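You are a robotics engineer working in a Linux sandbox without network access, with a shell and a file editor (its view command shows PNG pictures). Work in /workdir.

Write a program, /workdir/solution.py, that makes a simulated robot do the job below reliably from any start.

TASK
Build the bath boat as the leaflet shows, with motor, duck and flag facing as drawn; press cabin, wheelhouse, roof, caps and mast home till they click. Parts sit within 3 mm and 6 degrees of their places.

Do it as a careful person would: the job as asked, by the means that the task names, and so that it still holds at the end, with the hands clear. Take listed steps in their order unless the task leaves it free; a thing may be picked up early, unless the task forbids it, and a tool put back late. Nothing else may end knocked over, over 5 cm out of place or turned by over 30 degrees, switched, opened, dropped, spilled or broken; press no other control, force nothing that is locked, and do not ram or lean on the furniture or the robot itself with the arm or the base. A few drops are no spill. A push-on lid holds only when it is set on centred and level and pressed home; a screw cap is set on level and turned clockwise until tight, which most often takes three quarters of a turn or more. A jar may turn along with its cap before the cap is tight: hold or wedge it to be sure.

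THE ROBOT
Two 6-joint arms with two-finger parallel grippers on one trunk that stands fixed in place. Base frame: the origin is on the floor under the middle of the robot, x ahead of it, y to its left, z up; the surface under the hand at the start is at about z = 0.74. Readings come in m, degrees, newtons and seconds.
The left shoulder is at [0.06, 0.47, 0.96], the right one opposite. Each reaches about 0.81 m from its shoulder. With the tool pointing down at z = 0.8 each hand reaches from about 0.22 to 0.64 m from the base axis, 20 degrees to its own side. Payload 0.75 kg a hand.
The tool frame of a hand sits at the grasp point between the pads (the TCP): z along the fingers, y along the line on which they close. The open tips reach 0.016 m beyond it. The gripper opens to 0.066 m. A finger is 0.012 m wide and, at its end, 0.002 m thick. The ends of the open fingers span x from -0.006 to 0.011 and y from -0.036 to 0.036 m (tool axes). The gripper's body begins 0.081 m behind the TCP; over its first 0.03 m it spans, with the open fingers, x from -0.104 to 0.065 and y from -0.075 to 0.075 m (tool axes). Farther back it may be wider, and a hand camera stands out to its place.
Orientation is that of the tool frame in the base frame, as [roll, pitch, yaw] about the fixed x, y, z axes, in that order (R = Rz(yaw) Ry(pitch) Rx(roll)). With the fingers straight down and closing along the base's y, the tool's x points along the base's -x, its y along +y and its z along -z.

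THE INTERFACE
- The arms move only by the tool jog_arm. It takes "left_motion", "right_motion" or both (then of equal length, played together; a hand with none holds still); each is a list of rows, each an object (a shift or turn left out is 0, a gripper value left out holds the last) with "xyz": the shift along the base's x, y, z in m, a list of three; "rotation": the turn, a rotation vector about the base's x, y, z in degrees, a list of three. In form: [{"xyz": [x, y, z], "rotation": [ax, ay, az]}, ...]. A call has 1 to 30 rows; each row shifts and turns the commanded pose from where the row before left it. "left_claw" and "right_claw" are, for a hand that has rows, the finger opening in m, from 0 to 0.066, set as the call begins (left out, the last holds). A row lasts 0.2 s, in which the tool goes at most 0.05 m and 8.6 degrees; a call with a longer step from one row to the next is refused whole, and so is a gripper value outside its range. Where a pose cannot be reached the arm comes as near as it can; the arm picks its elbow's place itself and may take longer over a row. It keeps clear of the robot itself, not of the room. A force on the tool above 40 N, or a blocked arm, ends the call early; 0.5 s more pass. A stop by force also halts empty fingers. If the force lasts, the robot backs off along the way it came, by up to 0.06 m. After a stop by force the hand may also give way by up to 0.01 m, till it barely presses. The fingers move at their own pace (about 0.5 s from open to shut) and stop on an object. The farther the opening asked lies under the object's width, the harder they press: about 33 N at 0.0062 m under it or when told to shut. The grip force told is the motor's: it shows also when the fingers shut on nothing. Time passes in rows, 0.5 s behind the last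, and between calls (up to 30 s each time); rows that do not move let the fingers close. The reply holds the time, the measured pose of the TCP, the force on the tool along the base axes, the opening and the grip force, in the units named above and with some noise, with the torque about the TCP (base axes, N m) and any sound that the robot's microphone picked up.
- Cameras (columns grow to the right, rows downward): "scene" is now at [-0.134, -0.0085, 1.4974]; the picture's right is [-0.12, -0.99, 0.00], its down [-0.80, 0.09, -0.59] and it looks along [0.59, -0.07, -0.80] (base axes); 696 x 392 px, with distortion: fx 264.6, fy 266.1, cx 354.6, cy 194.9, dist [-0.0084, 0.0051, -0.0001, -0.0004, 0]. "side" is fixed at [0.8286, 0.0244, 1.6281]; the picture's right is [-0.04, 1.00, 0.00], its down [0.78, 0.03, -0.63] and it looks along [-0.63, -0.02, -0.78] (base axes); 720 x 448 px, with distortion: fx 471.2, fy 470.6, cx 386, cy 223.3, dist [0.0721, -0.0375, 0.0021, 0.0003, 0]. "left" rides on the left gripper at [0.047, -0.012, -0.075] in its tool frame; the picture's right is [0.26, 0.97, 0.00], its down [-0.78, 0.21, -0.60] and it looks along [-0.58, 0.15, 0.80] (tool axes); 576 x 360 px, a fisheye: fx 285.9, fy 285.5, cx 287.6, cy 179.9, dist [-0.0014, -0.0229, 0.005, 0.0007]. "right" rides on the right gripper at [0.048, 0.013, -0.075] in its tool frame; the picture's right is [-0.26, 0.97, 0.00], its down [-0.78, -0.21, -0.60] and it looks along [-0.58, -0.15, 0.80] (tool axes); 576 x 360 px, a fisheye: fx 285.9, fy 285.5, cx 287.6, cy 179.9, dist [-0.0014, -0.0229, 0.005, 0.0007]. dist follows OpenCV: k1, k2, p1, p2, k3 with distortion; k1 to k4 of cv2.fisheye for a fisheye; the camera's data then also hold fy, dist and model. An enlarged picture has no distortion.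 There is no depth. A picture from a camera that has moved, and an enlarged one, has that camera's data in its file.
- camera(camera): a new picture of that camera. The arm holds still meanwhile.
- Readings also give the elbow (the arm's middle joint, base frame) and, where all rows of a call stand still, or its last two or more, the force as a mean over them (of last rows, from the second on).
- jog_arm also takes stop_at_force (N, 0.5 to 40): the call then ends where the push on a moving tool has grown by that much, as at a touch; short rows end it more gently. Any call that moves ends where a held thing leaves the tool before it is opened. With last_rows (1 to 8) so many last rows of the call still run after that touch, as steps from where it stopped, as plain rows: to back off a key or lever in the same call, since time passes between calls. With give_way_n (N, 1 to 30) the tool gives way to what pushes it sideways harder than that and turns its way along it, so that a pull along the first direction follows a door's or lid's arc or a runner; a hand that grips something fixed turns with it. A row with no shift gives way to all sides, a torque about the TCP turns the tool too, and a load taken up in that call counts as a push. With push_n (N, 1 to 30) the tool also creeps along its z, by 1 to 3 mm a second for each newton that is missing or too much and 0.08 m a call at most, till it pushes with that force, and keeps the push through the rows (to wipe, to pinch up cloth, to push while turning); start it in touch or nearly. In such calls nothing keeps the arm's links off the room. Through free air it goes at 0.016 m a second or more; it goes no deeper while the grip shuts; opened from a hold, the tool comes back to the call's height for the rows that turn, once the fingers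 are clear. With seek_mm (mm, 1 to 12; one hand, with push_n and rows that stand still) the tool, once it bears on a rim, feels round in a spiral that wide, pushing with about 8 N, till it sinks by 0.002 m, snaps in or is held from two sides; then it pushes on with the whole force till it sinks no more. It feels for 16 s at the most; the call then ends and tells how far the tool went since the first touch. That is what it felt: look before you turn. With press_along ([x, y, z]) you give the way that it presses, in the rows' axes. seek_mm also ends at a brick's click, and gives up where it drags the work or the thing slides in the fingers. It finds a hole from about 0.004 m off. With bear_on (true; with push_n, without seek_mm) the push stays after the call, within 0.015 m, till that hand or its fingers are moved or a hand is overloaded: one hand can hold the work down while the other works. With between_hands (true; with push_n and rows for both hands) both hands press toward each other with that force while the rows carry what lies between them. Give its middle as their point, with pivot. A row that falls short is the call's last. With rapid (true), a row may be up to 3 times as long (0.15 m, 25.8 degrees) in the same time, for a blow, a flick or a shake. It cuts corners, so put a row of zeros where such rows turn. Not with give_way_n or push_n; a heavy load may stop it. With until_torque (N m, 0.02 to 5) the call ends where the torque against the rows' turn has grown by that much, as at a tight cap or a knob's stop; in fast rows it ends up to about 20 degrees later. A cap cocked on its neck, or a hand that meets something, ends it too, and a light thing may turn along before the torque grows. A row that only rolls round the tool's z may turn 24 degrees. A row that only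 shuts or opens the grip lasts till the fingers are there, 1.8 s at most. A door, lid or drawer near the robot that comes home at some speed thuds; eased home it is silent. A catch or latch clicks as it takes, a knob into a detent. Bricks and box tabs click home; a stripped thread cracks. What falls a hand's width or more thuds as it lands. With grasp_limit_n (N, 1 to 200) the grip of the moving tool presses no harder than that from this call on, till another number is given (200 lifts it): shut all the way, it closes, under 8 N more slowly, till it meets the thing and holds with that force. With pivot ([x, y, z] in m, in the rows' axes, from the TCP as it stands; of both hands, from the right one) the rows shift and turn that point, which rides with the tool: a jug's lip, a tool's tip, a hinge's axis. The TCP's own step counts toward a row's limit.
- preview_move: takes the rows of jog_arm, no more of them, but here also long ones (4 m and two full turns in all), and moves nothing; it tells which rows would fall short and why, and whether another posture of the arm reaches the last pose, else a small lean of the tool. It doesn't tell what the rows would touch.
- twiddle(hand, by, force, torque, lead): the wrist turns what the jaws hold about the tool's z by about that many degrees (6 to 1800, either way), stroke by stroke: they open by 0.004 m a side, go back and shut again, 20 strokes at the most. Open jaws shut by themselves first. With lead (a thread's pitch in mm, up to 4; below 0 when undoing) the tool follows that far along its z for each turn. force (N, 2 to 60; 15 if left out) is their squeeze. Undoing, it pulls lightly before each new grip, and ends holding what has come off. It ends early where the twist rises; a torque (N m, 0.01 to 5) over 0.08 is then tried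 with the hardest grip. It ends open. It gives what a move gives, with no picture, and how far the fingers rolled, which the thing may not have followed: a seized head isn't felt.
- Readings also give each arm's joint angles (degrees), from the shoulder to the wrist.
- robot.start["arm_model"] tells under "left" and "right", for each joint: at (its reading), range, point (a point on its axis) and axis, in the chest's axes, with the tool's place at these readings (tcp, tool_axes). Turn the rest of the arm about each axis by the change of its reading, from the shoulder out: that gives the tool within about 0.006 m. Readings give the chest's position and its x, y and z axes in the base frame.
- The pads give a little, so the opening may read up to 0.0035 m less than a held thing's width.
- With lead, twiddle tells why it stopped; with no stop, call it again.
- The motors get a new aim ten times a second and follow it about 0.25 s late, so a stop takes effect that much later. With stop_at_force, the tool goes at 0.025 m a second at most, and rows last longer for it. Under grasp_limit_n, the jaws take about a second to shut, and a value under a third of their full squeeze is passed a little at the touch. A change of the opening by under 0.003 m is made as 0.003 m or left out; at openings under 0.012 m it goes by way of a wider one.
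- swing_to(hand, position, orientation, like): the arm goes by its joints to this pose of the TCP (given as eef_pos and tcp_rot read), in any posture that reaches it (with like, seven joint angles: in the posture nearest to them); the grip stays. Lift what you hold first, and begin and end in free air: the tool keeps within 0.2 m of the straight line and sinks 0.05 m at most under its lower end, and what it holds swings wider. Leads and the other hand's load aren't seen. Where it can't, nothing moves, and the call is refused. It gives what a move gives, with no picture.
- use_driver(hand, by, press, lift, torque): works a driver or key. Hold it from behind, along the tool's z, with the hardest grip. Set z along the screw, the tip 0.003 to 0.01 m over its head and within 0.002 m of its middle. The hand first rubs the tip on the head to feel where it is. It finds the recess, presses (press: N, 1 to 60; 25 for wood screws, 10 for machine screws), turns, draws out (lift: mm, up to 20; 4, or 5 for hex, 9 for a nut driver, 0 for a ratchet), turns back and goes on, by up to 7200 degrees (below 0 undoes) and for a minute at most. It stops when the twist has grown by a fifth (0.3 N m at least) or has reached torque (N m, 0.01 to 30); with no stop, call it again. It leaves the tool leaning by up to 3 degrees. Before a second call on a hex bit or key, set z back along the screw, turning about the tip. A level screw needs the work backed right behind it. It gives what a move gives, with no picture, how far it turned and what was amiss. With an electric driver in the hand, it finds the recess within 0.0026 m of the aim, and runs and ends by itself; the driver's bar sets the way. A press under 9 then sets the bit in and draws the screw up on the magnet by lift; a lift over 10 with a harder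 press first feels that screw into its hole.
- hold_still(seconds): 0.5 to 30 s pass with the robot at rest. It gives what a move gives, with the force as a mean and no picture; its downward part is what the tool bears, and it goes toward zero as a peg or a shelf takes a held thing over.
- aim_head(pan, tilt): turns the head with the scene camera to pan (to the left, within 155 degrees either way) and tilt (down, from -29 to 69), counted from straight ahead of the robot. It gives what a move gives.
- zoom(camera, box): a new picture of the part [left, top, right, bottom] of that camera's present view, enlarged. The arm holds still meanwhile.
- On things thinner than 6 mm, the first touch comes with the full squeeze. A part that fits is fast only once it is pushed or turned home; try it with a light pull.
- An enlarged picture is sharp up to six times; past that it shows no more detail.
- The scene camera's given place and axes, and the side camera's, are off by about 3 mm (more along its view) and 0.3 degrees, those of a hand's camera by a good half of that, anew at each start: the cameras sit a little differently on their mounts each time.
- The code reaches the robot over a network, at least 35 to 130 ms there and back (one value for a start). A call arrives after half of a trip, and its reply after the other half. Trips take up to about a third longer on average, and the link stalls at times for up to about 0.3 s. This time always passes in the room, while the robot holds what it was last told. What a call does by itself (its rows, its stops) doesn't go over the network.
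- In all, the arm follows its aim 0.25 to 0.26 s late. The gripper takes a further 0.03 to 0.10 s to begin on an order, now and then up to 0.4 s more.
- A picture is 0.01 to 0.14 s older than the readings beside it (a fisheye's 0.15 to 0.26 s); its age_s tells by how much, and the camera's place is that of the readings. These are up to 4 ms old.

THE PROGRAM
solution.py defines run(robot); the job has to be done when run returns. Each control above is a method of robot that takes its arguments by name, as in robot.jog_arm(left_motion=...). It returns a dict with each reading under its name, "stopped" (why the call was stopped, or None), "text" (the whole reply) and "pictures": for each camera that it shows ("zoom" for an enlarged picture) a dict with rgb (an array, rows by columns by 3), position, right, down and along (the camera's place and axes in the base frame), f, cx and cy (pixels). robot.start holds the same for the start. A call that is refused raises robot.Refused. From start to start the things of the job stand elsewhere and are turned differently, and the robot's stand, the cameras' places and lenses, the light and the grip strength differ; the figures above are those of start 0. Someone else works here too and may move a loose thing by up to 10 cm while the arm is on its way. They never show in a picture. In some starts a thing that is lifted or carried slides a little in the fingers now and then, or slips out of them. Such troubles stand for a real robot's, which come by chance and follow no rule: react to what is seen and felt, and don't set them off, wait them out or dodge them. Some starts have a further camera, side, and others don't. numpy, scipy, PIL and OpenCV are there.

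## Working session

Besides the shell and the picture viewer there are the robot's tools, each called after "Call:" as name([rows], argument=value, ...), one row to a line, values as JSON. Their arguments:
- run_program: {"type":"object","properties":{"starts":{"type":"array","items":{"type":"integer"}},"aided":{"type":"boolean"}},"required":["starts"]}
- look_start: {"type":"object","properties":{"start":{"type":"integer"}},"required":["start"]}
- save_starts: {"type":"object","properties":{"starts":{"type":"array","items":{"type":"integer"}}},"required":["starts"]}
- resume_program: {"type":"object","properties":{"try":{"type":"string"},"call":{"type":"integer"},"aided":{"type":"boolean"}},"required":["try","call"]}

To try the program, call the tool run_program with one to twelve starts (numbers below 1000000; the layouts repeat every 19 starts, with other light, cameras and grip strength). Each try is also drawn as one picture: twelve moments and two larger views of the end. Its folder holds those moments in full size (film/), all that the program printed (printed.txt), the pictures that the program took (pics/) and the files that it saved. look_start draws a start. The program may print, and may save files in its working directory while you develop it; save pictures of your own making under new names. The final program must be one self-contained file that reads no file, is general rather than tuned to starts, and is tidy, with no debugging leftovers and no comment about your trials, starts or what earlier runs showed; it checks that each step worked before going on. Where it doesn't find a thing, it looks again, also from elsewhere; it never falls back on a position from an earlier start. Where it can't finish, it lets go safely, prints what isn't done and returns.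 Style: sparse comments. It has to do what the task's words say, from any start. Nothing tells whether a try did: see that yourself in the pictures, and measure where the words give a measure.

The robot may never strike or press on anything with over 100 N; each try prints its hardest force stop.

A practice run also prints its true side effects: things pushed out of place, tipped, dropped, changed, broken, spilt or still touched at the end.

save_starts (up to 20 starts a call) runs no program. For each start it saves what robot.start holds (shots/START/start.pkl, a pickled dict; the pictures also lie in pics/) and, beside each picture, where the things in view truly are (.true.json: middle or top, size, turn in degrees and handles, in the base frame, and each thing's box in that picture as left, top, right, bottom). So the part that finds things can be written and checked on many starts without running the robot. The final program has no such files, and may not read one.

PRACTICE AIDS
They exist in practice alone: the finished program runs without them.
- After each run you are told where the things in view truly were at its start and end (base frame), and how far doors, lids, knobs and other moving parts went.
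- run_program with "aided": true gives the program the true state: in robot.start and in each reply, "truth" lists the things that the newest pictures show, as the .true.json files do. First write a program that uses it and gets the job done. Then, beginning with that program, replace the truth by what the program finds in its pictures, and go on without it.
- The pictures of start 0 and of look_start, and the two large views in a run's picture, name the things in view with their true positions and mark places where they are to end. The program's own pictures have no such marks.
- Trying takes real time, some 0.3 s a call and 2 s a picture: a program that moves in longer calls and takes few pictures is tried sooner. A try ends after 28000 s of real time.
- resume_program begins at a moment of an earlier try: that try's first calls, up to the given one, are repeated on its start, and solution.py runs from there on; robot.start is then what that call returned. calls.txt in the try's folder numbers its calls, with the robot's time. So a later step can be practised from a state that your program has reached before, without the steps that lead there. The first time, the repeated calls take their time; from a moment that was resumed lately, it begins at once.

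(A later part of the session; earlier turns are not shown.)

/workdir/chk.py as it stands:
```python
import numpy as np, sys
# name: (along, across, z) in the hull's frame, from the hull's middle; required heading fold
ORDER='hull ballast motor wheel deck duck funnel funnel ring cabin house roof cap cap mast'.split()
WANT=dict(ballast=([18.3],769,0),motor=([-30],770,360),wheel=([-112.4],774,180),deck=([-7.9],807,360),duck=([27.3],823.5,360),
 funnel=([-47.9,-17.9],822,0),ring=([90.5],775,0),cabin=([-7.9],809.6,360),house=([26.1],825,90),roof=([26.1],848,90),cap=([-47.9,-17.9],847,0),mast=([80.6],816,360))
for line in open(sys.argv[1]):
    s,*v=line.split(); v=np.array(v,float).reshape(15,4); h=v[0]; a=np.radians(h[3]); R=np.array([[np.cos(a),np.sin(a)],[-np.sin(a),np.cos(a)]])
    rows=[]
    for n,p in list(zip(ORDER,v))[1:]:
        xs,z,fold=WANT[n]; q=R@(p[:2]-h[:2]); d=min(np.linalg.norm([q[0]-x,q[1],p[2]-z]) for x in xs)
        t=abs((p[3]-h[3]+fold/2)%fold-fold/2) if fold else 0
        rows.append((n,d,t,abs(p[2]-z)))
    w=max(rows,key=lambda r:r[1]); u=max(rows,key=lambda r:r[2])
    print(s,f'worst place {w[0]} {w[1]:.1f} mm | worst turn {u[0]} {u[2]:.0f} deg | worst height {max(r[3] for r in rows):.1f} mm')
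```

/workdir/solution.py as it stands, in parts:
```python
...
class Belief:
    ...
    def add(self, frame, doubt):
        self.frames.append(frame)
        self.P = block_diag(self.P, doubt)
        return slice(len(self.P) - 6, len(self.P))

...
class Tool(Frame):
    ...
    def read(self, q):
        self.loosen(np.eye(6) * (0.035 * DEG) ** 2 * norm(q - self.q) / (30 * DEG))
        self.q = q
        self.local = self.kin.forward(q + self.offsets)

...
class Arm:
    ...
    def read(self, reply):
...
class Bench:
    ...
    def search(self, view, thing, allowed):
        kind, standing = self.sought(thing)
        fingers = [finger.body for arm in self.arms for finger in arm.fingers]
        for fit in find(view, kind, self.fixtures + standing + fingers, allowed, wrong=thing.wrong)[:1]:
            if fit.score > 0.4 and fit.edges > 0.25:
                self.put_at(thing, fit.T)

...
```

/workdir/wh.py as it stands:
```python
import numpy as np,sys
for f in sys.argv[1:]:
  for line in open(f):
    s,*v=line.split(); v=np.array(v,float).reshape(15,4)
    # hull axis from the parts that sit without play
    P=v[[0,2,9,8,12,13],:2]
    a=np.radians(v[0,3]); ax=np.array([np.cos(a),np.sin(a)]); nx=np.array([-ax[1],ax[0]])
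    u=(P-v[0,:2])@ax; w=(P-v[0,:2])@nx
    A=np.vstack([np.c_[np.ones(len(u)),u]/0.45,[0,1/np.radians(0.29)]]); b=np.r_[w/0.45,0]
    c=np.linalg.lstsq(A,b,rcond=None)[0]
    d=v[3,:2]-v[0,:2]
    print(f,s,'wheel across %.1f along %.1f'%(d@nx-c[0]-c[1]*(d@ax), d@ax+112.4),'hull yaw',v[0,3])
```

```bash
cd /workdir && cat > e041.txt <<'E'
91 325 5 763 -30 342 -4 769 -21 300 20 770 -30 229 61 774 150 319 9 807 -30 350 -9 824 -30 310 13 822 18 284 28 822 158 404 -39 775 137 319 9 810 -30 349 -8 825 -29 349 -8 848 -120 310 14 847 125 284 29 847 103 395 -35 816 -29
100 331 2 763 -89 332 -17 769 143 331 32 770 -89 329 113 774 -89 331 10 807 -89 332 -25 823 -87 330 50 822 -82 331 19 822 -118 334 -89 775 -27 331 9 809 -88 332 -24 825 91 332 -24 848 -89 330 49 847 -129 331 19 847 -154 333 -79 816 -89
E
python3 chk.py e041.txt; python3 wh.py e041.txt; sed -n 1625,1730p runs/041_start91/log.txt | cut -c1-200
```

```text
91 worst place duck 1.5 mm | worst turn house 1 deg | worst height 0.5 mm
100 worst place ring 1.5 mm | worst turn duck 2 deg | worst height 0.6 mm
e041.txt 91 wheel across 0.5 along 1.3 hull yaw -30.0
e041.txt 100 wheel across 0.2 along 1.4 hull yaw -89.0
[633]       miss [-0.3, 0.6, -3.5] [-1.1, 0.9, -0.2] h 42.7
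[634]   r go p[0.2843, 0.0348, 0.8631] off [0.1, -1.1, -2.2] [-0.2, -0.2, 0.2] F [6, 14, 1] w20.7 T q 00++-+
[634]       miss [0.3, 2.0, 1.9] [-1.2, 1.0, -0.3] h 34.8
[634]   ENGAGED aside [0. 0. 0.]
[635]   r go p[0.2837, 0.034, 0.8508] off [-0.0, -1.2, -0.8] [-0.3, 0.0, -0.1] F [7, 16, 0] w20.7 T q 00++-+
[635]       miss [0.7, 2.7, 0.3] [-1.8, 1.1, -0.0] h 22.5
[636]   r go p[0.2831, 0.0339, 0.842] off [-0.2, -0.3, 2.5] [0.0, -0.1, 0.1] F [6, 15, 3] w20.7 T q 00++-+
[636]       miss [1.2, 2.3, -3.2] [-2.8, 1.5, -0.1] h 13.7
[637]   r go p[0.2853, 0.0385, 0.8334] off [0.6, 1.0, 4.4] [0.7, -0.3, -0.0] F [-8, -18, 0] w20.7 T q 0+-+++
[637]       miss [-0.6, -1.4, -4.4] [-0.6, 0.5, -0.0] h 5.1
[638]   r go p[0.2858, 0.0404, 0.8326] off [1.0, 2.9, 8.0] [1.1, -0.4, -0.0] F [1, 3, 4] w20.7 T q 0+-0++
[638]       miss [-1.1, -3.5, -8.0] [-1.0, 0.6, -0.0] h 4.3
[639]   r go p[0.2856, 0.0388, 0.828] off [0.8, 1.2, 6.4] [0.6, -0.3, 0.1] F [-6, -11, 1] w20.7 T q 0+--++
[639]       miss [-0.8, -1.6, -6.3] [-0.4, 0.4, -0.2] h -0.4
[639]   DRAG [0.8, 1.6, -0.4]
[639]   RELEASE at -0.4
[640]   r grip 32.0 -> 32.0 F [1, 2, 3] 0.1
[641]   r go p[0.2855, 0.0394, 0.8326] off [-0.1, -0.4, -1.9] [0.0, -0.0, -0.0] F [-5, -12, -2] w32.0  q 0+-0++
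[641]       miss [0.1, 0.3, 2.9] [0.5, -0.2, 0.0] 
[642]   r go p[0.2865, 0.0411, 0.8565] off [0.9, 1.3, 2.4] [0.3, -0.1, -0.0] F [-7, -16, -2] w32.0  q 0+--++
[642]       miss [-0.9, -1.4, 0.9] [1.4, -0.7, 0.1] 
[643]   r grip 66.0 -> 65.9 F [-7, -17, -1] 0.1
[643]   LOOK 104 r ['funnel', 'hull', 'cabin']
[644]     fit hull         ok  e0.64 p1.4 n300 m2 [-0.8, -0.5, -0.0] [-0.0, 0.2, -1.1]
[644]     fit deck         ok  e0.69 p2.1 n300 m1 [0.5, -0.2, -0.1] [-0.1, -0.1, 0.2]
[644]     fit cabin        ok  e0.60 p0.3 n243 m1 [0.2, 0.1, 0.3] [-0.1, -0.1, 0.0]
[644]     fit funnel       ok  e0.47 p1.1 n300 m1 [-0.3, -0.5, -0.6] [0.3, 0.2, 0.0]
[644]     = hull at [0.3318, 0.0142, 0.763] yaw -29.9 tilt 0.1 sd [0.3, 0.3, 0.3] [0.1, 0.1, 0.2]
[644]     = cabin at [0.3243, 0.0185, 0.8104] yaw -29.8 tilt 0.0 sd [0.3, 0.2, 0.3] [0.2, 0.2, 0.2]
[644]     = funnel at [0.2895, 0.0379, 0.8227] yaw 30.3 tilt 0.4 sd [0.3, 0.3, 0.5] [0.5, 0.5, 0.2]
[644] PUT done, snapped False
[644] SITS funnel True [0.2, -0.4, -0.1] [0.2, 0.3, 0.0]
[644] STEP 9 funnel call 644
[644] SITS funnel False [275.4, -122.7, -71.5] [63.1, -64.2, 0.0]
[644] PLAN funnel right final False cost 8.4 lean 41->50 w22 goal [0.37, -0.13, 0.748]  t 0
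[644] PICK funnel
[645]   r go p[0.2891, 0.0435, 0.9039] off [2.4, 1.7, 4.5] [0.1, -0.3, -0.1] F [-1, -1, -6] w65.9  q [66, 47, 45, 2, 88, -98]
[646]   r go p[0.4707, -0.213, 0.9017] off [-17.9, 2.0, 2.6] [0.9, 1.4, 2.1] F [8, 8, -3] w65.9  q [39, 14, 114, -45, 24, -120]
[647]   r go p[0.4764, -0.2125, 0.7964] off [-12.3, 2.7, -1.3] [0.4, 2.9, 1.2] F [-4, -3, 4] w65.9  q [38, 29, 114, -78, 18, -84]
[647]   LOOK 105 r ['funnel']
[648]     fit life ring    ok  e0.63 p1.4 n300 m2 [-1.1, 0.4, 0.5] [0.1, 0.1, -0.0]
[648]     fit funnel       BAD e0.01 p-4.0 n300 m2 [1.1, -0.5, 0.8] [-0.4, 1.6, 1.0]
[648]     fit funnel       BAD e0.10 p-3.5 n300 m11 [-12.7, -0.7, 2.6] [-0.7, 2.6, -6.5]
[648]     find_again funnel False
[648] LOSE funnel
[648] TROUBLE the funnel is not where it was
[649]   r go p[0.4865, -0.2206, 0.8973] off [8.9, -7.9, 0.5] [-1.7, -1.8, -2.3] F [0, -1, -7] w65.9  q [38, 16, 111, -48, 28, -117]
[650]   r go p[0.2564, -0.4776, 1.0831] off [6.5, -17.7, 2.6] [-3.7, -2.5, -5.7] F [8, 1, 4] w65.9  q [-1, -32, 115, -2, 94, 7]
[664]   search funnel True [0.538, -0.132, 0.751] tilt 90
[665]   l go p[0.2699, 0.0718, 1.0137] off [-1.8, -1.3, -6.9] [1.1, 0.7, -0.0] F [-6, 12, -4] w65.9  q [-62, 20, 72, 0, 91, 1]
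[666]   l go p[0.2709, 0.0764, 0.9193] off [-0.8, 3.3, -1.5] [-0.0, 0.0, 0.1] F [1, -3, 4] w65.9  q [-62, 22, 87, 0, 72, 1]
[667]   l grip 66.0 -> 65.9 F [1, -2, 4] 0.0
[667]   LOOK 106 l []
[668]     fit hull         ok  e0.56 p1.7 n300 m1 [0.4, 0.1, -0.5] [-0.1, -0.1, -0.1]
[668]     fit deck         ok  e0.44 p1.9 n300 m2 [0.7, -0.1, -1.2] [-0.1, -0.0, -0.1]
[669]   l go p[0.488, 0.3368, 0.9191] off [0.4, -1.1, -0.1] [1.0, 1.4, -0.2] F [-12, 4, -3] w65.9  q [-18, 23, 85, 1, 75, 135]
[670]   l go p[0.4849, 0.3383, 0.8974] off [-2.8, 0.4, -0.3] [0.3, 0.3, -0.2] F [3, -1, 4] w65.9  q [-18, 23, 90, 1, 69, 135]
[671]   l grip 66.0 -> 65.9 F [3, -1, 4] 0.0
[671]   LOOK 107 l []
[673]   l go p[0.355, 0.5389, 0.9033] off [-0.2, -0.5, 5.5] [-0.9, -1.4, -0.2] F [10, 2, 0] w65.9  q [13, -2, 125, -1, 58, 62]
[674]   l grip 66.0 -> 65.9 F [9, 2, 0] 0.1
[674]   LOOK 108 l []
[676]   l go p[0.2904, 0.3931, 0.9054] off [1.0, -0.3, 2.1] [1.0, -2.2, -0.4] F [9, -2, -2] w65.9  q [-20, -14, 136, 3, 57, -93]
[677]   l go p[0.2895, 0.3927, 0.8967] off [0.0, -0.8, -1.0] [0.2, -0.2, 0.4] F [-7, 2, -1] w65.9  q [-19, -12, 136, 1, 57, -92]
[678]   l grip 66.0 -> 65.9 F [-8, 2, -1] 0.0
[678]   LOOK 109 l []
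[680]   l go p[0.2075, 0.2562, 0.8956] off [-0.1, 0.9, -2.1] [-0.2, 0.7, 0.1] F [-4, 7, -1] w65.9  q [-55, -8, 133, 0, 57, -52]
[681]   l grip 66.0 -> 65.9 F [-4, 7, -1] 0.1
[681]   LOOK 110 l []
[682]     fit hull         ok  e0.43 p0.6 n249 m0 [-0.4, 0.3, 0.5] [-0.0, 0.0, 0.1]
[683]   l go p[0.2101, 0.254, 0.9964] off [2.0, -2.5, 1.2] [-0.6, -0.3, -0.1] F [0, 0, -7] w65.9  q [-55, -16, 120, 0, 78, -52]
[684]   l go p[0.2493, 0.4607, 1.0835] off [-0.8, 0.6, 3.5] [-0.6, -0.0, -0.1] F [0, -1, -6] w65.9  q [-3, -32, 115, 0, 98, 0]
[685]   r go p[0.2701, -0.047, 1.0102] off [-1.4, 0.2, -10.8] [-0.9, -0.1, -0.6] F [-6, -13, -4] w65.9  q [63, 23, 68, 1, 90, 6]
[686]   r go p[0.2713, -0.0476, 0.921] off [-0.1, -0.5, 0.1] [0.0, -0.2, 0.2] F [1, 2, 4] w65.9  q [63, 25, 82, 2, 73, 5]
[687]   r grip 66.0 -> 65.9 F [1, 2, 4] 0.0
[687]   LOOK 111 r []
[688]     fit hull         ok  e0.58 p1.2 n300 m1 [0.1, 0.3, -1.0] [0.0, -0.1, -0.1]
[688]     fit cap          ok  e0.70 p1.7 n300 m2 [0.1, -1.2, -1.5] [0.2, 0.7, -0.1]
[688]     fit deck         ok  e0.42 p1.5 n300 m4 [0.4, 0.8, -1.6] [0.1, -0.2, -0.1]
[689]   r go p[0.4884, -0.1836, 0.9195] off [-1.6, -0.9, -2.1] [-2.1, 1.8, -0.1] F [-13, -8, -2] w65.9  q [33, 36, 63, 1, 83, -114]
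[690]   r go p[0.4886, -0.182, 0.8952] off [-1.4, 0.6, -2.7] [-0.3, 0.3, 0.4] F [5, 3, 4] w65.9  q [33, 36, 69, 2, 76, -115]
[691]   r grip 66.0 -> 65.9 F [3, 2, 3] 0.0
[691]   LOOK 112 r []
[692]     fit hull         ok  e0.54 p1.2 n300 m1 [-0.5, 0.6, 0.2] [0.0, -0.1, 0.1]
[692]     fit funnel       ok  e0.57 p1.8 n300 m1 [0.1, 0.3, -0.9] [-0.3, -0.1, -0.0]
[692]     fit life ring    ok  e0.57 p1.6 n154 m2 [-1.6, -0.1, -2.1] [-0.1, 0.1, -0.2]
[692]     fit cap          ok  e0.70 p1.3 n209 m0 [-0.6, 0.0, -0.8] [-0.2, 0.1, 0.0]
[692]     fit deck         ok  e0.41 p1.5 n300 m2 [-0.0, 0.6, -0.8] [0.2, 0.1, -0.1]
[693]   r go p[0.4911, -0.1828, 0.9002] off [2.3, -1.1, 2.3] [-0.2, -0.3, -0.0] F [-1, 0, -6] w65.9  q [33, 36, 68, 2, 77, -115]
[694]   r go p[0.3492, -0.3866, 0.9024] off [-5.1, -0.9, 4.7] [1.7, -1.6, -0.1] F [10, 3, -1] w65.9  q [14, -4, 127, 4, 55, -30]
[695]   r grip 66.0 -> 65.9 F [10, 3, -1] 0.0
[695]   LOOK 113 r []
[696]     fit cap          ok  e0.69 p1.9 n300 m4 [0.8, 1.3, 1.1] [-0.1, -0.3, -0.0]
[697]   r go p[0.2651, -0.2408, 0.902] off [-0.9, -1.7, 0.1] [-0.6, -2.3, -0.3] F [-5, -6, 0] w65.9  q [49, -2, 125, 0, 56, 112]
[698]   r go p[0.2661, -0.239, 0.8981] off [0.3, 0.2, 0.1] [-0.1, -0.6, -0.1] F [-7, -7, -1] w65.9  q [48, -1, 124, 1, 56, 110]
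[699]   r grip 66.0 -> 65.9 F [-6, -6, 0] 0.1
[699]   LOOK 114 r []
[700]     fit life ring    ok  e0.55 p1.7 n300 m1 [1.1, -0.1, -1.6] [0.2, -0.1, -0.1]
[700]     fit cap          ok  e0.73 p1.9 n300 m1 [0.2, 0.3, -0.8] [-0.1, 0.3, -0.0]
[700]     fit cap          ok  e0.42 p1.6 n188 m1 [0.8, -1.8, -2.3] [0.1, 0.0, -0.0]
[701]   r go p[0.2071, -0.1016, 0.8933] off [1.8, -0.9, -4.6] [0.5, 0.9, -0.2] F [-4, -10, -1] w65.9  q [67, 14, 105, 3, 61, 69]
[702]   r grip 66.0 -> 65.9 F [-3, -9, -1] 0.0
[702]   LOOK 115 r []
[703]     fit hull         ok  e0.56 p1.7 n300 m0 [0.2, -0.2, -0.3] [-0.1, -0.1, 0.1]
[703]     fit mast         ok  e0.53 p1.1 n300 m3 [0.3, -0.8, 0.2] [-0.0, 0.1, -0.1]
[703]     fit cap          ok  e0.78 p1.5 n245 m1 [0.5, -0.3, -0.8] [-0.2, -0.3, 0.0]
```

```bash
cd /workdir && cat src/*.py > solution.py && cp solution.py sol_042.py && python3 - <<'E'
import ast, builtins, re, collections
s=open('solution.py').read(); t=ast.parse(s)
print('lines',s.count('\n'),'longest',max(map(len,s.split('\n'))))
names=collections.Counter()
for n in ast.walk(t):
    if isinstance(n,ast.Name) and isinstance(n.ctx,ast.Load): names[n.id]+=1
    if isinstance(n,ast.Attribute): names[n.attr]+=1
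defs=set()
for n in ast.walk(t):
    if isinstance(n,(ast.FunctionDef,ast.ClassDef)): defs.add(n.name)
    if isinstance(n,ast.Name) and isinstance(n.ctx,ast.Store): defs.add(n.id)
    if isinstance(n,ast.arg): defs.add(n.arg)
    if isinstance(n,(ast.Import,ast.ImportFrom)):
        for a in n.names: defs.add((a.asname or a.name).split('.')[0])
    if isinstance(n,ast.ExceptHandler) and n.name: defs.add(n.name)
print('unused',sorted(d for d in defs if not names[d] and not d.startswith('__')))
print('undefined',sorted({n.id for n in ast.walk(t) if isinstance(n,ast.Name) and n.id not in defs and not hasattr(builtins,n.id)}))
print([l for l in s.split('\n') if re.search(r'\b(open|print|pickle|truth|sleep|load)\(',l)])
print([l.strip() for l in s.split('\n') if '#' in l])
E
cat src/p_job.py
```

```text
lines 2691 longest 130
unused ['_']
undefined []
['        print(f"The boat is not finished: {trouble}. Not fitted: {\', \'.join(left)}.")']
['# ---------------------------------------------------------------- shapes (drawn in mm)', '# ---------------------------------------------------------------- colours', '# Red, green, blue in plain light; log gloss; spread of brightness; share in deep shade.', '# ---------------------------------------------------------------- the kit', "# A finger's sections: z, then from and to along the tool's x, and outward from its pad.", '# ---------------------------------------------------------------- seeing', '# ---------------------------------------------------------------- finding things', "# ---------------------------------------------------------------- the arms' geometry", '# ---------------------------------------------------------------- what is believed to be where', '# ----------------------------------------------------------------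 planning', '# ---------------------------------------------------------------- moving an arm', '# ---------------------------------------------------------------- keeping track of the things', '# ---------------------------------------------------------------- building']


# ---------------------------------------------------------------- building

SLANT = 0.2
PECKS = [np.zeros(3)] * 2 + [r * MM * rz(a * DEG)[:, 0] for r, turn in ((0.9, 0), (1.7, 45))
                             for a in np.add((0, 180, 90, 270), turn)]


class Placing:
    """A held part on its way to a pose on the table or, riding with the mate, to a seat."""

    def __init__(self, part, move, seat=None, mate=None):
        self.part, self.move, self.arm, self.seat, self.mate = part, move, move.arm, seat, mate
        self.entry, self.clear = (seat.entry, seat.clear) if seat else (0.0, 0.0)
        self.local = inv(mate.T) @ move.goal if mate else move.goal
        shape, up = part.shape, self.local[2, :3]
        self.lead = shape.middle + up * ((shape.convex - shape.middle) @ up).min() * (part.kind is not WHEEL)
        self.aside = np.zeros(3)

    @property
    def goal(self):
        return self.mate.T @ self.local if self.mate else self.local

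    @property
    def offset(self):
        return apply(self.part.T, self.lead) - apply(self.goal, self.lead)

    @property
    def height(self):
        return self.offset[2]

    @property
    def tilt(self):
        return angle(self.part.T[2, :3], self.goal[2, :3])

    @property
    def point(self):
        return apply(self.part.local, self.lead)

    def aim(self, height):
        """The way down slants inward while there is room, so that shoulder and elbow never have to turn back."""
        slant = SLANT * np.clip(height - self.clear - 0.002, 0, 0.03) * self.arm.outward(self.goal)
        return shifted(self.goal, self.aside + slant + height * EZ) @ inv(self.part.local), self.point


class Builder(Bench):
    def __init__(self, robot):
        super().__init__(robot)
        self.move = self.hold = self.moored = None
        self.shunned, self.side_of_view, self.retakes = [], 0.0, 0

    def the(self, kind):
        return next(t for t in self.things if t.kind is kind)

    def places(self, seat):
        return [self.the(seat.mate).T @ seat.local @ fit for fit in seat.kind.fits]

    def nearest_place(self, part, seat):
        return min(self.places(seat), key=lambda T: norm(gap(T, part.T)[3:]))

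    def misfit(self, part, seat):
        """Shift and turn from the nearest right place to a part, in the mate's axes."""
        here, goal = (inv(self.the(seat.mate).T) @ T for T in (part.T, self.nearest_place(part, seat)))
        turn = gap(goal, here)[3:]
        if len(part.kind.fits) >= 24:
            turn = rotvec(align(goal[:3, 2], here[:3, 2]))
        return np.r_[middle(part.shape, here) - middle(part.shape, goal), turn]

    def stops(self, part, seat, relief, all_ways):
        kind, now = part.kind, levelled(part.kind, -part.T[2, :3])
        downs = [] if kind is MAST else [kind.rests[0]]
        if abs(now[2]) < 0.5:
            downs.append(now)
        if all_ways:
            downs += [levelled(kind, down) for down in kind.rests[1:]]
        spots = free_spots(self.arms, relief, self.inside, min(kind.shape.radius, 0.05), 2 if all_ways else 4)
        stops = [resting(kind.shape, down, a * DEG, spot) for spot in spots for a in range(0, 360, 30) for down in downs]
        if kind is MAST:
            stops += [self.the(seat.mate).T @ seat.local @ pose(R=rz(a * DEG)) for a in range(15, 360, 15)]
        return stops

    def next_move(self, part, seat):
        relief, stays, best = self.relief(part), self.sits(part, seat, seat.play), None
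        goals = [self.nearest_place(part, seat)] if stays and seat.play else self.places(seat)
        for effort in range(1 if stays else 3 if self.hold else 4):
            relief.care = 0.5 if effort == 3 else 1.0
            stops = self.stops(part, seat, relief, effort > 1) if effort else ()
            best = plan(self.arms, part.kind, part.T, goals, relief, stops, seat.entry, True, 0.0, self.hold, self.shunned)
            if best and (effort or best.cost < EXTRA_MOVE + 0.5):
                break
        return best

    def way_in(self, part, move, relief):
        """The direction from which the open fingers can reach a grasp."""
        T = part.T @ move.grasp
        ways = [unit(EZ - T[:3, 1] * T[2, 1]), -T[:3, 2]]
        play = (move.opening - move.width) / 2

        def bumps(way):
            poses = np.array([shifted(T, way * d) for d in (0.006, 0.014, 0.024, 0.036)])
            room = room_cost(relief, move.arm.side, poses, np.full(4, move.width), np.full(4, play))
            return np.isinf(room).sum() + sum(not Grasps.clear(part.kind, inv(part.T) @ P, move.width, play) for P in poses)

        return min(ways, key=bumps)

    def standoff(self, part, move, way):
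        """How far back from a grasp the fingertips are still clear of the part."""
        up = (part.T @ move.grasp)[:3, :3].T @ way
        P = apply(inv(move.grasp), surface(part.shape, 2.5)) - [PINCH, 0, 0.016]
        beside = (np.abs(np.abs(P[:, 1]) - move.width / 2) < 0.003) & (np.abs(P @ np.cross(up, EY)) < 0.012)
        return np.clip((P[beside] @ up).max(initial=0) + 0.001, 0.014, 0.04)

    def over(self, arm, T, relief, width, least):
        """The pose raised until the hand, opened so wide, is clear of all things."""
        clearance = relief.clearance(placed(T[None], arm.points(width)), 8)[0][0]
        return shifted(T, EZ * max(least, 0.012 - clearance))

    def check(self, arm, thing):
        """Looks at a thing; one that was never recognised from close by is searched for once more."""
        seen = thing in self.look(arm, thing)
        if not (seen or thing.sure or thing.parent or thing.wrong):
            self.lose(thing)
        if not thing.known:
            raise Trouble(f"the {thing.name} is not where it was")

    def revisit(self, thing):
        """Looks at a thing afresh from close by, each time from another side."""
        self.side_of_view += 2.4
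        views = [(*self.vantage(arm, thing.middle, 0.18, self.side_of_view), arm) for arm in self.arms]
        T, cost, arm = min(views, key=lambda view: view[1])
        if np.isinf(cost):
            return self.lose(thing)
        self.fly(arm, T)
        thing.loosen(doubts(2, 2, 4, 4))
        thing.sure = thing.rested = False
        self.check(arm, thing)

    def pick(self, part, move):
        """Takes hold of a part, unless it turns out to lie otherwise than planned for."""
        arm, planned = move.arm, part.T
        way = self.way_in(part, move, self.relief(part))
        near = self.standoff(part, move, way)

        def grasp(back):
            return shifted(part.T @ move.grasp, back * (way + 0.0014 / near * arm.outward(part.T)))

        def as_planned():
            self.check(arm, part)
            return norm(middle(part.shape, planned) - part.middle) < 0.005 and norm(gap(planned, part.T)[3:]) < 8 * DEG

        self.fly(arm, self.over(arm, grasp(near + 0.021), self.relief(), WIDE, 0.005), 0.015)
        if arm.width < WIDE - 0.002:
            arm.grip(WIDE)
        if not part.parent and part is not self.hull:
            part.loosen(doubts(1, 2, 3, 3))
            part.rested = False
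        if not as_planned():
            return False
        planned = part.T
        arm.steer(grasp(near + 0.018), move.pinch)
        arm.grip(move.opening)
        arm.steer(grasp(near + 0.008), move.pinch)
        if not as_planned():
            return False
        arm.reach(grasp(near), move.pinch, (0.6, 2, 1.2), 3)
        for back in np.linspace(near, 0.005, math.ceil(near / 0.015) + 1)[1:]:
            if not arm.landed:
                arm.steer(grasp(back), move.pinch, 0.005)
        if not arm.landed:
            arm.steer(grasp(0.0), move.pinch, 0.003, slack=(0.5, 0.35, 1.2))
        if not arm.landed:
            arm.reach(grasp(0.0), move.pinch, (0.8, 0.6, 1.5), 2)
        if arm.miss(grasp(0.0), move.pinch, arm.tool.q)[0][2] > -0.0035:
            arm.grip(0)
        if not -0.0045 < arm.width - move.width < 0.002:
            self.shunned.append(move)
            arm.grip(move.opening)
            arm.steer(shifted(arm.tool.T, way * 0.035))
            part.loosen(doubts(3, 1, 5, 10))
            self.uneasy = part.missed = True
            raise Trouble(f"the fingers missed the {part.name}")
        self.grasped(part, move)
        return True

    def grasped(self, part, move):
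        """Takes in that the closed fingers have centred the part and squared it up."""
        arm = move.arm
        part.hand_over(arm.tool)
        part.loosen(np.diag(np.square([0.6 * MM, 2 * MM, 0.6 * MM, 4 * DEG, 2 * DEG, 4 * DEG])))
        centre, axis = apply(move.grasp, move.pinch), move.grasp[:3, 1]
        if part.kind.rolls and abs(axis[2]) < 0.5:
            axis = unit(part.local[1, :3] * [1, 1, 0])
            centre = centre * [0, 0, 1]
        H = np.zeros((3, len(self.belief.P)))
        H[:, part.slot] = np.vstack([lever(apply(part.local, centre) - apply(part.local, part.pivot))[1], np.eye(6)[[3, 5]]])
        turn = rotvec(align(part.local[:3, :3] @ axis, EY))
        self.belief.observe(H, np.r_[-apply(part.local, centre)[1], turn[[0, 2]]], [0.3 * MM, DEG, DEG])
        arm.held, self.hold = part, move
        part.rested = part.built = part.doubted = part.missed = False

    def lift(self, arm, height):
        start = arm.tool.T
        for up in np.linspace(0.006, height, math.ceil(height / 0.025) + 1):
            arm.steer(shifted(start, up * EZ), pace=0.004 if up < 0.01 else 0.008, slack=(0.5, 1.5, 1.5))

    def inspect(self, arm, part, mate=None):
        """Looks at a part and at all that bears its mate."""
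        bearers = [t for t in self.things if mate and (t is mate or (t.kind in (HULL, DECK) and mate.rides_on(t)))]
        self.look(arm, part, *bearers)
        if mate and not self.hull.known:
            raise Trouble("the boat has moved")

    def watch(self, placing):
        part, move = placing.part, placing.move
        part.loosen(doubts(0.4, 0.4, 1, 1))
        self.inspect(move.arm, part, placing.mate)
        slid = gap(move.grasp, inv(part.local))
        if norm(apply(part.local @ move.grasp, move.pinch) - move.pinch) > 0.005 or norm(slid[3:]) > 10 * DEG:
            raise Trouble(f"the {part.name} has slid in the fingers")
        if part.doubted and placing.seat and len(self.shunned) < 3:
            self.shunned.append(move)
            raise Trouble(f"the {part.name} hangs askew in the fingers")

    def approach(self, placing):
        arm, entry = placing.arm, placing.entry
        self.fly(arm, placing.aim(max(entry + 0.03, placing.clear + 0.012))[0], 0.015)
        for stages in ((), (0.021, 0.014), (0.009, 0.005)) if placing.seat else ((), (0.02, 0.012)):
            for above in stages:
                arm.steer(*placing.aim(entry + above))
            self.watch(placing)
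            if norm(placing.goal[:3, 3] - placing.move.goal[:3, 3]) > 0.012:
                raise Trouble("the boat has shifted")

    def set_down(self, part, move):
        placing = Placing(part, move)
        self.approach(placing)
        self.lower(placing, 0.0008)
        self.release(placing)

    def insert(self, part, move, seat):
        """Brings the held part into its seat and, unless it is to be taken out again, pushes it home."""
        arm, placing = move.arm, Placing(part, move, seat, self.the(seat.mate))
        arm.clicked, clicks = False, seat.clicks and move.final
        if norm(placing.offset) > 0.005:
            self.approach(placing)
            self.engage(placing)
            self.lower(placing, 0.0008 if move.final else 0.003)
            self.dragged(placing)
        if move.final and (clicks or part.kind is DUCK or placing.height > 0.0018) and not arm.clicked:
            part.loosen(doubts(0.5, 0.5, 2, 1))
            self.watch(placing)
            if part.kind in (DUCK, MAST):
                self.face(placing)
            if part.kind is WHEELHOUSE and self.retakes < 2:
                self.mind_duck(placing)
            if norm(placing.offset[:2]) < 0.0025 and placing.tilt < 7 * DEG:
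                self.push_home(placing, clicks)
            elif clicks or placing.height > 0.005:
                self.withdraw(placing, "is not square in its seat")
        if placing.height > (0.003 if clicks else 0.008 if part.kind is WHEEL else 0.006) and not arm.clicked:
            self.withdraw(placing, "does not go in")
        if part.kind is ROOF and arm.clicked:
            self.straighten_deck(placing)
        self.release(placing)
        part.snapped = arm.clicked

    def face(self, placing):
        """Turns a part in its round seat until it points the right way."""
        for _ in range(3):
            turn = heading(inv(placing.part.T) @ placing.goal)
            if abs(turn) < 2 * DEG:
                return
            placing.arm.steer(placing.part.T @ pose(R=rz(turn)) @ inv(placing.part.local), placing.point, touching=True)
            self.jostled(placing.mate, 1.5)
            self.watch(placing)

    def straighten_deck(self, placing):
        """The deck can turn a little about its posts; the roof, once it is fast, is a handle to turn it back."""
        arm, deck = placing.arm, self.the(DECK)
        for _ in range(2):
            self.inspect(arm, placing.part, placing.mate)
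            turn = self.misfit(deck, DECK_SEAT)[5]
            if abs(turn) < DEG:
                return
            back = about([-25, 0, 0], rz(-turn))
            arm.steer(deck.T @ back @ inv(deck.T) @ arm.tool.T, placing.point, 0.004, True, (0.35, 0.7, 0.3))
            deck.local = deck.local @ back
            self.jostled(placing.mate, 1.0)

    def slide(self, placing):
        """Moves a part across to the middle of its seat."""
        arm, across = placing.arm, placing.mate.T[:3, 1]
        arm.reach(shifted(arm.tool.T, -across * (across @ placing.offset)), placing.move.pinch, (0.35, 0.7, 0.7), 3)
        self.release(placing)

    def mind_duck(self, placing):
        """The wheelhouse can brush the beak on its way down; then it comes off again, and the duck is set anew."""
        duck, view = self.the(DUCK), self.view
        view.T = placing.arm.camera.T
        others = in_line(view, duck.body, [t.body for t in self.hiding(placing.arm, [duck])])
        ahead = Fit(view, [(duck.shape, placing.mate.T @ DUCK_SEAT.local)], doubts(0.7, 0.3, 1, 0.01), others, 6).T
        evidence = beak_evidence(view, ahead, others)
        if evidence.max() > max(evidence[0] + 0.04, 0.12):
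            duck.reset(ahead @ DUCK_TURNS[evidence.argmax()], doubts(0.6, 0.5, 1.5, 4), placing.mate)
            duck.built, duck.facing = False, 0.0
            self.retakes += 1
            self.withdraw(placing, "has turned the duck")

    def withdraw(self, placing, why):
        self.shunned.append(placing.move)
        self.lift(placing.arm, max(0.01, placing.clear + 0.015 - placing.height))
        self.hull.loosen(doubts(2, 0, 0, 1))
        raise Trouble(f"the {placing.part.name} {why}")

    def engage(self, placing):
        """Dips the part into its seat; where it lands on the rim, it looks and tries again, later a little aside."""
        arm, entry, caught = placing.arm, placing.entry, placing.seat.caught

        def engaged():
            return placing.height < caught or arm.clicked

        for attempt, placing.aside in enumerate(PECKS):
            arm.steer(*placing.aim(entry + 0.0025))
            arm.reach(*placing.aim(entry + 0.0015), tries=3)
            arm.steer(*placing.aim(caught - 0.0017), 0.0025, True)
            for deeper in (0.003, 0.0055):
                if not engaged() and arm.force[2] < 9:
                    self.sink(placing, caught - deeper)
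            for radius in (0.0015, 0.003) if self.may_shake(placing, attempt) else ():
                if not engaged():
                    arm.shake(placing.point, radius)
                if not engaged():
                    self.sink(placing, caught - 0.003)
            if engaged():
                return
            arm.steer(*placing.aim(entry + 0.012), 0.004)
            arm.steer(*placing.aim(entry + 0.006))
            self.jostled(placing.mate, 0.7)
            placing.part.loosen(doubts(0.3, 0.3, 2, 0.5))
            self.watch(placing)
        self.withdraw(placing, "does not find its seat")

    def may_shake(self, placing, attempt):
        """Shaking helps a part in, but it may turn the duck on its peg."""
        return not self.the(DUCK).built or placing.mate is self.hull or attempt >= 6

    def sink(self, placing, height):
        placing.arm.steer(*placing.aim(height), 0.004, True, (0.7, 0.4, 0.8))

    def lower(self, placing, enough):
        """Goes down step by step, the harder the more it sticks, until the part is low enough or sinks no more."""
        arm, stalls, deeper = placing.arm, 0, 0.0
        while placing.height > enough and not (placing.seat and arm.clicked):
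            before = placing.height
            height = before - 0.012 if before > 0.016 else 0.003 if before > 0.006 else enough - 0.0008
            self.sink(placing, height - deeper)
            deeper = np.clip(deeper + 0.7 * (placing.height - height), 0, 0.007) if placing.seat else 0.0
            if before - placing.height < 0.001:
                stalls += 1
                if placing.height < 0.003 or stalls == (3 if placing.seat else 2):
                    return
                if placing.seat and not self.the(DUCK).built:
                    arm.shake(placing.point, 0.002)

    def jostled(self, mate, mm):
        self.hull.loosen(doubts(mm, 0, 0, 0.6 * mm))
        for deck in self.things:
            if deck.kind is DECK and deck.built:
                deck.loosen(doubts(0.5, 0, 0, 1.5 if mate.kind in (DECK, WHEELHOUSE) else 0.7))

    def dragged(self, placing):
        """The boat is light, so it follows a part that is in its seat."""
        offset = placing.offset * [1, 1, 0]
        self.hull.local = shifted(self.hull.local, offset)
        self.jostled(placing.mate, 1 + 0.6 * norm(offset) / MM)
        placing.aside = np.zeros(3)

    def push_home(self, placing, clicks):
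        """Pushes harder step by step until the part has clicked or, if it has no click, is down."""
        arm = placing.arm
        for force in (10, 16, 21, 26, 30, 32, 34, 34) if clicks else (8, 12, 16, 20, 24):
            if arm.clicked or (placing.height < 0.001 and not clicks):
                break
            arm.press(force)
        arm.press(3)
        self.dragged(placing)

    def release(self, placing):
        arm, part, move = placing.arm, placing.part, placing.move
        arm.grip(move.opening)
        arm.held = self.hold = None
        if placing.seat:
            spin = heading(inv(placing.goal) @ part.T) * part.kind.rolls
            rise = max(0.5, 0.7 * placing.height / MM)
            play = 2.0 if part.kind is WHEEL else 0.6
            part.reset(placing.goal @ pose(R=rz(spin)), doubts(play, rise, 1 + rise, 2.5), placing.mate)
        else:
            part.hand_over(None)
            part.loosen(doubts(1.5, 1 + abs(placing.height) / MM, 5, 3))
            self.rest(part)
        move.grasp = inv(part.T) @ arm.tool.T
        way = self.way_in(part, move, self.relief(part))
        start = arm.tool.T
        arm.steer(shifted(start, way * 0.008), move.pinch, 0.004, slack=(0.5, 1.5, 1.5))
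        arm.steer(shifted(start, way * 0.03), move.pinch, slack=(0.5, 1.5, 1.5))
        clear = self.over(arm, arm.tool.T, self.relief(), WIDE, 0.0)
        if clear[2, 3] > arm.tool.T[2, 3] + 0.006:
            arm.steer(clear, pace=0.015, slack=(1, 1.5, 1.5))
        arm.grip(WIDE)
        self.inspect(arm, part, placing.mate)

    def let_go(self):
        """Sets the held part down on a free spot, much as it hangs in the hand."""
        move = copy.copy(self.hold)
        arm, part = move.arm, move.arm.held
        down = -part.T[2, :3]
        if angle(levelled(part.kind, down), down) < 20 * DEG:
            down = levelled(part.kind, down)
        relief = self.relief()
        spots = free_spots([arm], relief, self.inside, min(part.shape.radius, 0.05))
        goals = np.array([part.T] + [resting(part.shape, down, a * DEG, spot) for spot in spots for a in range(0, 360, 30)])
        hands = goals @ inv(part.local)
        short = np.maximum(0.002 - relief.clearance(placed(hands, arm.points(move.opening)), 3)[0], 0)
        cost = posture_cost(arm.tool, hands) + 400 * short
        cost[0] = 100
        best = cost.argmin()
        move.goal, move.grasp = shifted(goals[best], max(0.0, short[best] - 0.002) * EZ), inv(part.local)
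        self.set_down(part, move)

    def recover(self):
        """After trouble: a stopped hand goes up a little, and a part that has left the fingers counts as lost."""
        for arm in self.arms:
            with contextlib.suppress(Trouble):
                if arm.stopped and not arm.parked:
                    self.uneasy = True
                    self.shunned += [self.move] if self.move else []
                    arm.follow([arm.tool.q])
                    arm.follow(arm.column(arm.tool.T, arm.tool.T[2, 3] + 0.02, 0, arm.tool.q), 0.006)
            if arm.held:
                with contextlib.suppress(Trouble):
                    arm.grip(0)
                if arm.width < max(self.hold.width - 0.006, 0.0012):
                    self.lose(arm.held)
                    arm.held.placed = False
                    arm.held = self.hold = None

    def tow(self, relief):
        """Slides the boat nearer by its mast socket or its stern. Tells whether there is a way to."""
        goals, gains = slides(self.hull.T, relief)
        self.move = move = goals and plan(self.arms, TOWED_HULL, self.hull.T, goals, self.relief(self.hull),
                                               goal_costs=-30 * gains, shunned=self.shunned)
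        if move and self.pick(self.hull, move):
            start, way = move.arm.tool.T, (move.goal - self.hull.T)[:3, 3] * [1, 1, 0]
            with contextlib.suppress(Trouble):
                for share in np.linspace(0, 1, int(norm(way) / 0.02) + 2)[1:]:
                    move.arm.steer(shifted(start, share * way + 0.001 * EZ), move.pinch, slack=(1, 0.5, 1))
            self.release(Placing(self.hull, move))
        return bool(move)

    def berth(self):
        """Brings the hull to where both arms can work on it; it is lifted only while it is empty."""
        for _ in range(8):
            try:
                self.locate(self.hull)
                load = [t for t in self.things if t.rides_on(self.hull)]
                relief = self.relief(self.hull, *load)
                parts = [(t.kind, t.T if t.placed else self.hull.T) for t in self.things]
                poses, costs, stay = berths(self.arms, self.hull.T, parts, relief, self.inside)
                if stay[0] and not self.hold:
                    break
                self.move = move = not load and plan(self.arms, HULL, self.hull.T, poses[~stay], relief,
                                                     goal_costs=costs[~stay], hold=self.hold, shunned=self.shunned)
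                if move and (self.hold or self.pick(self.hull, move)):
                    self.lift(move.arm, 0.02)
                    self.set_down(self.hull, move)
                    break
                if self.hold:
                    self.let_go()
                elif not move and not self.tow(relief):
                    break
            except Trouble:
                self.recover()
        self.moored = self.hull.middle

    def sits(self, part, seat, play=0.0):
        off, askew = self.misfit(part, seat), 3.3 if part.kind is DUCK else 4.5
        near = norm(off[:2]) < 0.0018 + play and abs(off[2]) < 0.003 and norm(off[3:]) < askew * DEG
        return near and part.parent is self.the(seat.mate)

    def advance(self, part, seat):
        """One move of a part toward its seat. Tells whether it was the one that should bring it home."""
        if not self.hold and norm(self.hull.middle - self.moored) > 0.04:
            self.berth()
        self.locate(part, self.hull)
        move = None if self.hold and part.doubted else self.next_move(part, seat)
        if not move and self.hold:
            self.let_go()
            return False
        if not move:
            self.revisit(part)
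            raise Trouble(f"no way to take the {part.name} to its place")
        self.move = move
        if not self.hold:
            seated, stays = part.parent is not None, move.final and self.sits(part, seat, seat.play)
            if not self.pick(part, move):
                return False
            if stays and seat.play:
                self.slide(Placing(part, move, seat, self.the(seat.mate)))
                return True
            if not stays:
                self.lift(move.arm, seat.clear + 0.012 if seated else 0.02)
        if norm((self.the(seat.mate).T @ seat.local)[:3, 3] - move.goal[:3, 3]) < 0.04:
            self.insert(part, move, seat)
        else:
            self.set_down(part, move)
        return move.final

    def install(self, seat):
        self.move, self.shunned, presses, reason = None, [], 0, "it does not sit right"
        for _ in range(10):
            part = min((t for t in self.things if t.kind is seat.kind and not t.built),
                       key=lambda t: (not t.parent, not t.known, norm(t.middle - self.hull.middle)))
            try:
                if seat.kind is WHEELHOUSE and not self.the(DUCK).built:
                    if self.hold:
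                        self.let_go()
                    self.install(DUCK_SEAT)
                if self.advance(part, seat) and (part.snapped or self.sits(part, seat)):
                    presses += 1
                    if part.snapped or not seat.clicks or (presses > 1 and self.misfit(part, seat)[2] < 0.0008):
                        part.built = True
                        return
                    reason = "it does not click"
            except Trouble as trouble:
                reason = str(trouble)
                self.recover()
        raise Trouble(f"the {seat.kind.name} is not in place ({reason})")

    def mind_wheel(self):
        """The paddle wheel can creep along its axle while the boat is worked on."""
        wheel = self.the(WHEEL)
        wheel.built = wheel.sure = False
        for _ in range(3):
            try:
                if wheel.known and not wheel.sure:
                    self.revisit(wheel)
            except Trouble:
                self.recover()
        wheel.built = wheel.known and abs(self.misfit(wheel, WHEEL_SEAT)[1]) < 0.0018
        if not wheel.built:
            self.install(WHEEL_SEAT)

    def build(self):
        self.survey()
        self.caution = 0
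        self.berth()
        for seat in STEPS:
            self.install(seat)
        self.mind_wheel()

    def finish(self):
        """Leaves both hands empty and clear."""
        for _ in range(3):
            try:
                if self.hold:
                    self.let_go()
                for arm in self.arms:
                    self.park(arm)
                return
            except Trouble:
                self.recover()


def run(robot):
    builder = Builder(robot)
    try:
        builder.build()
    except Trouble as trouble:
        left = [thing.name for thing in builder.things[1:] if not thing.built]
        print(f"The boat is not finished: {trouble}. Not fitted: {', '.join(left)}.")
    builder.finish()
```

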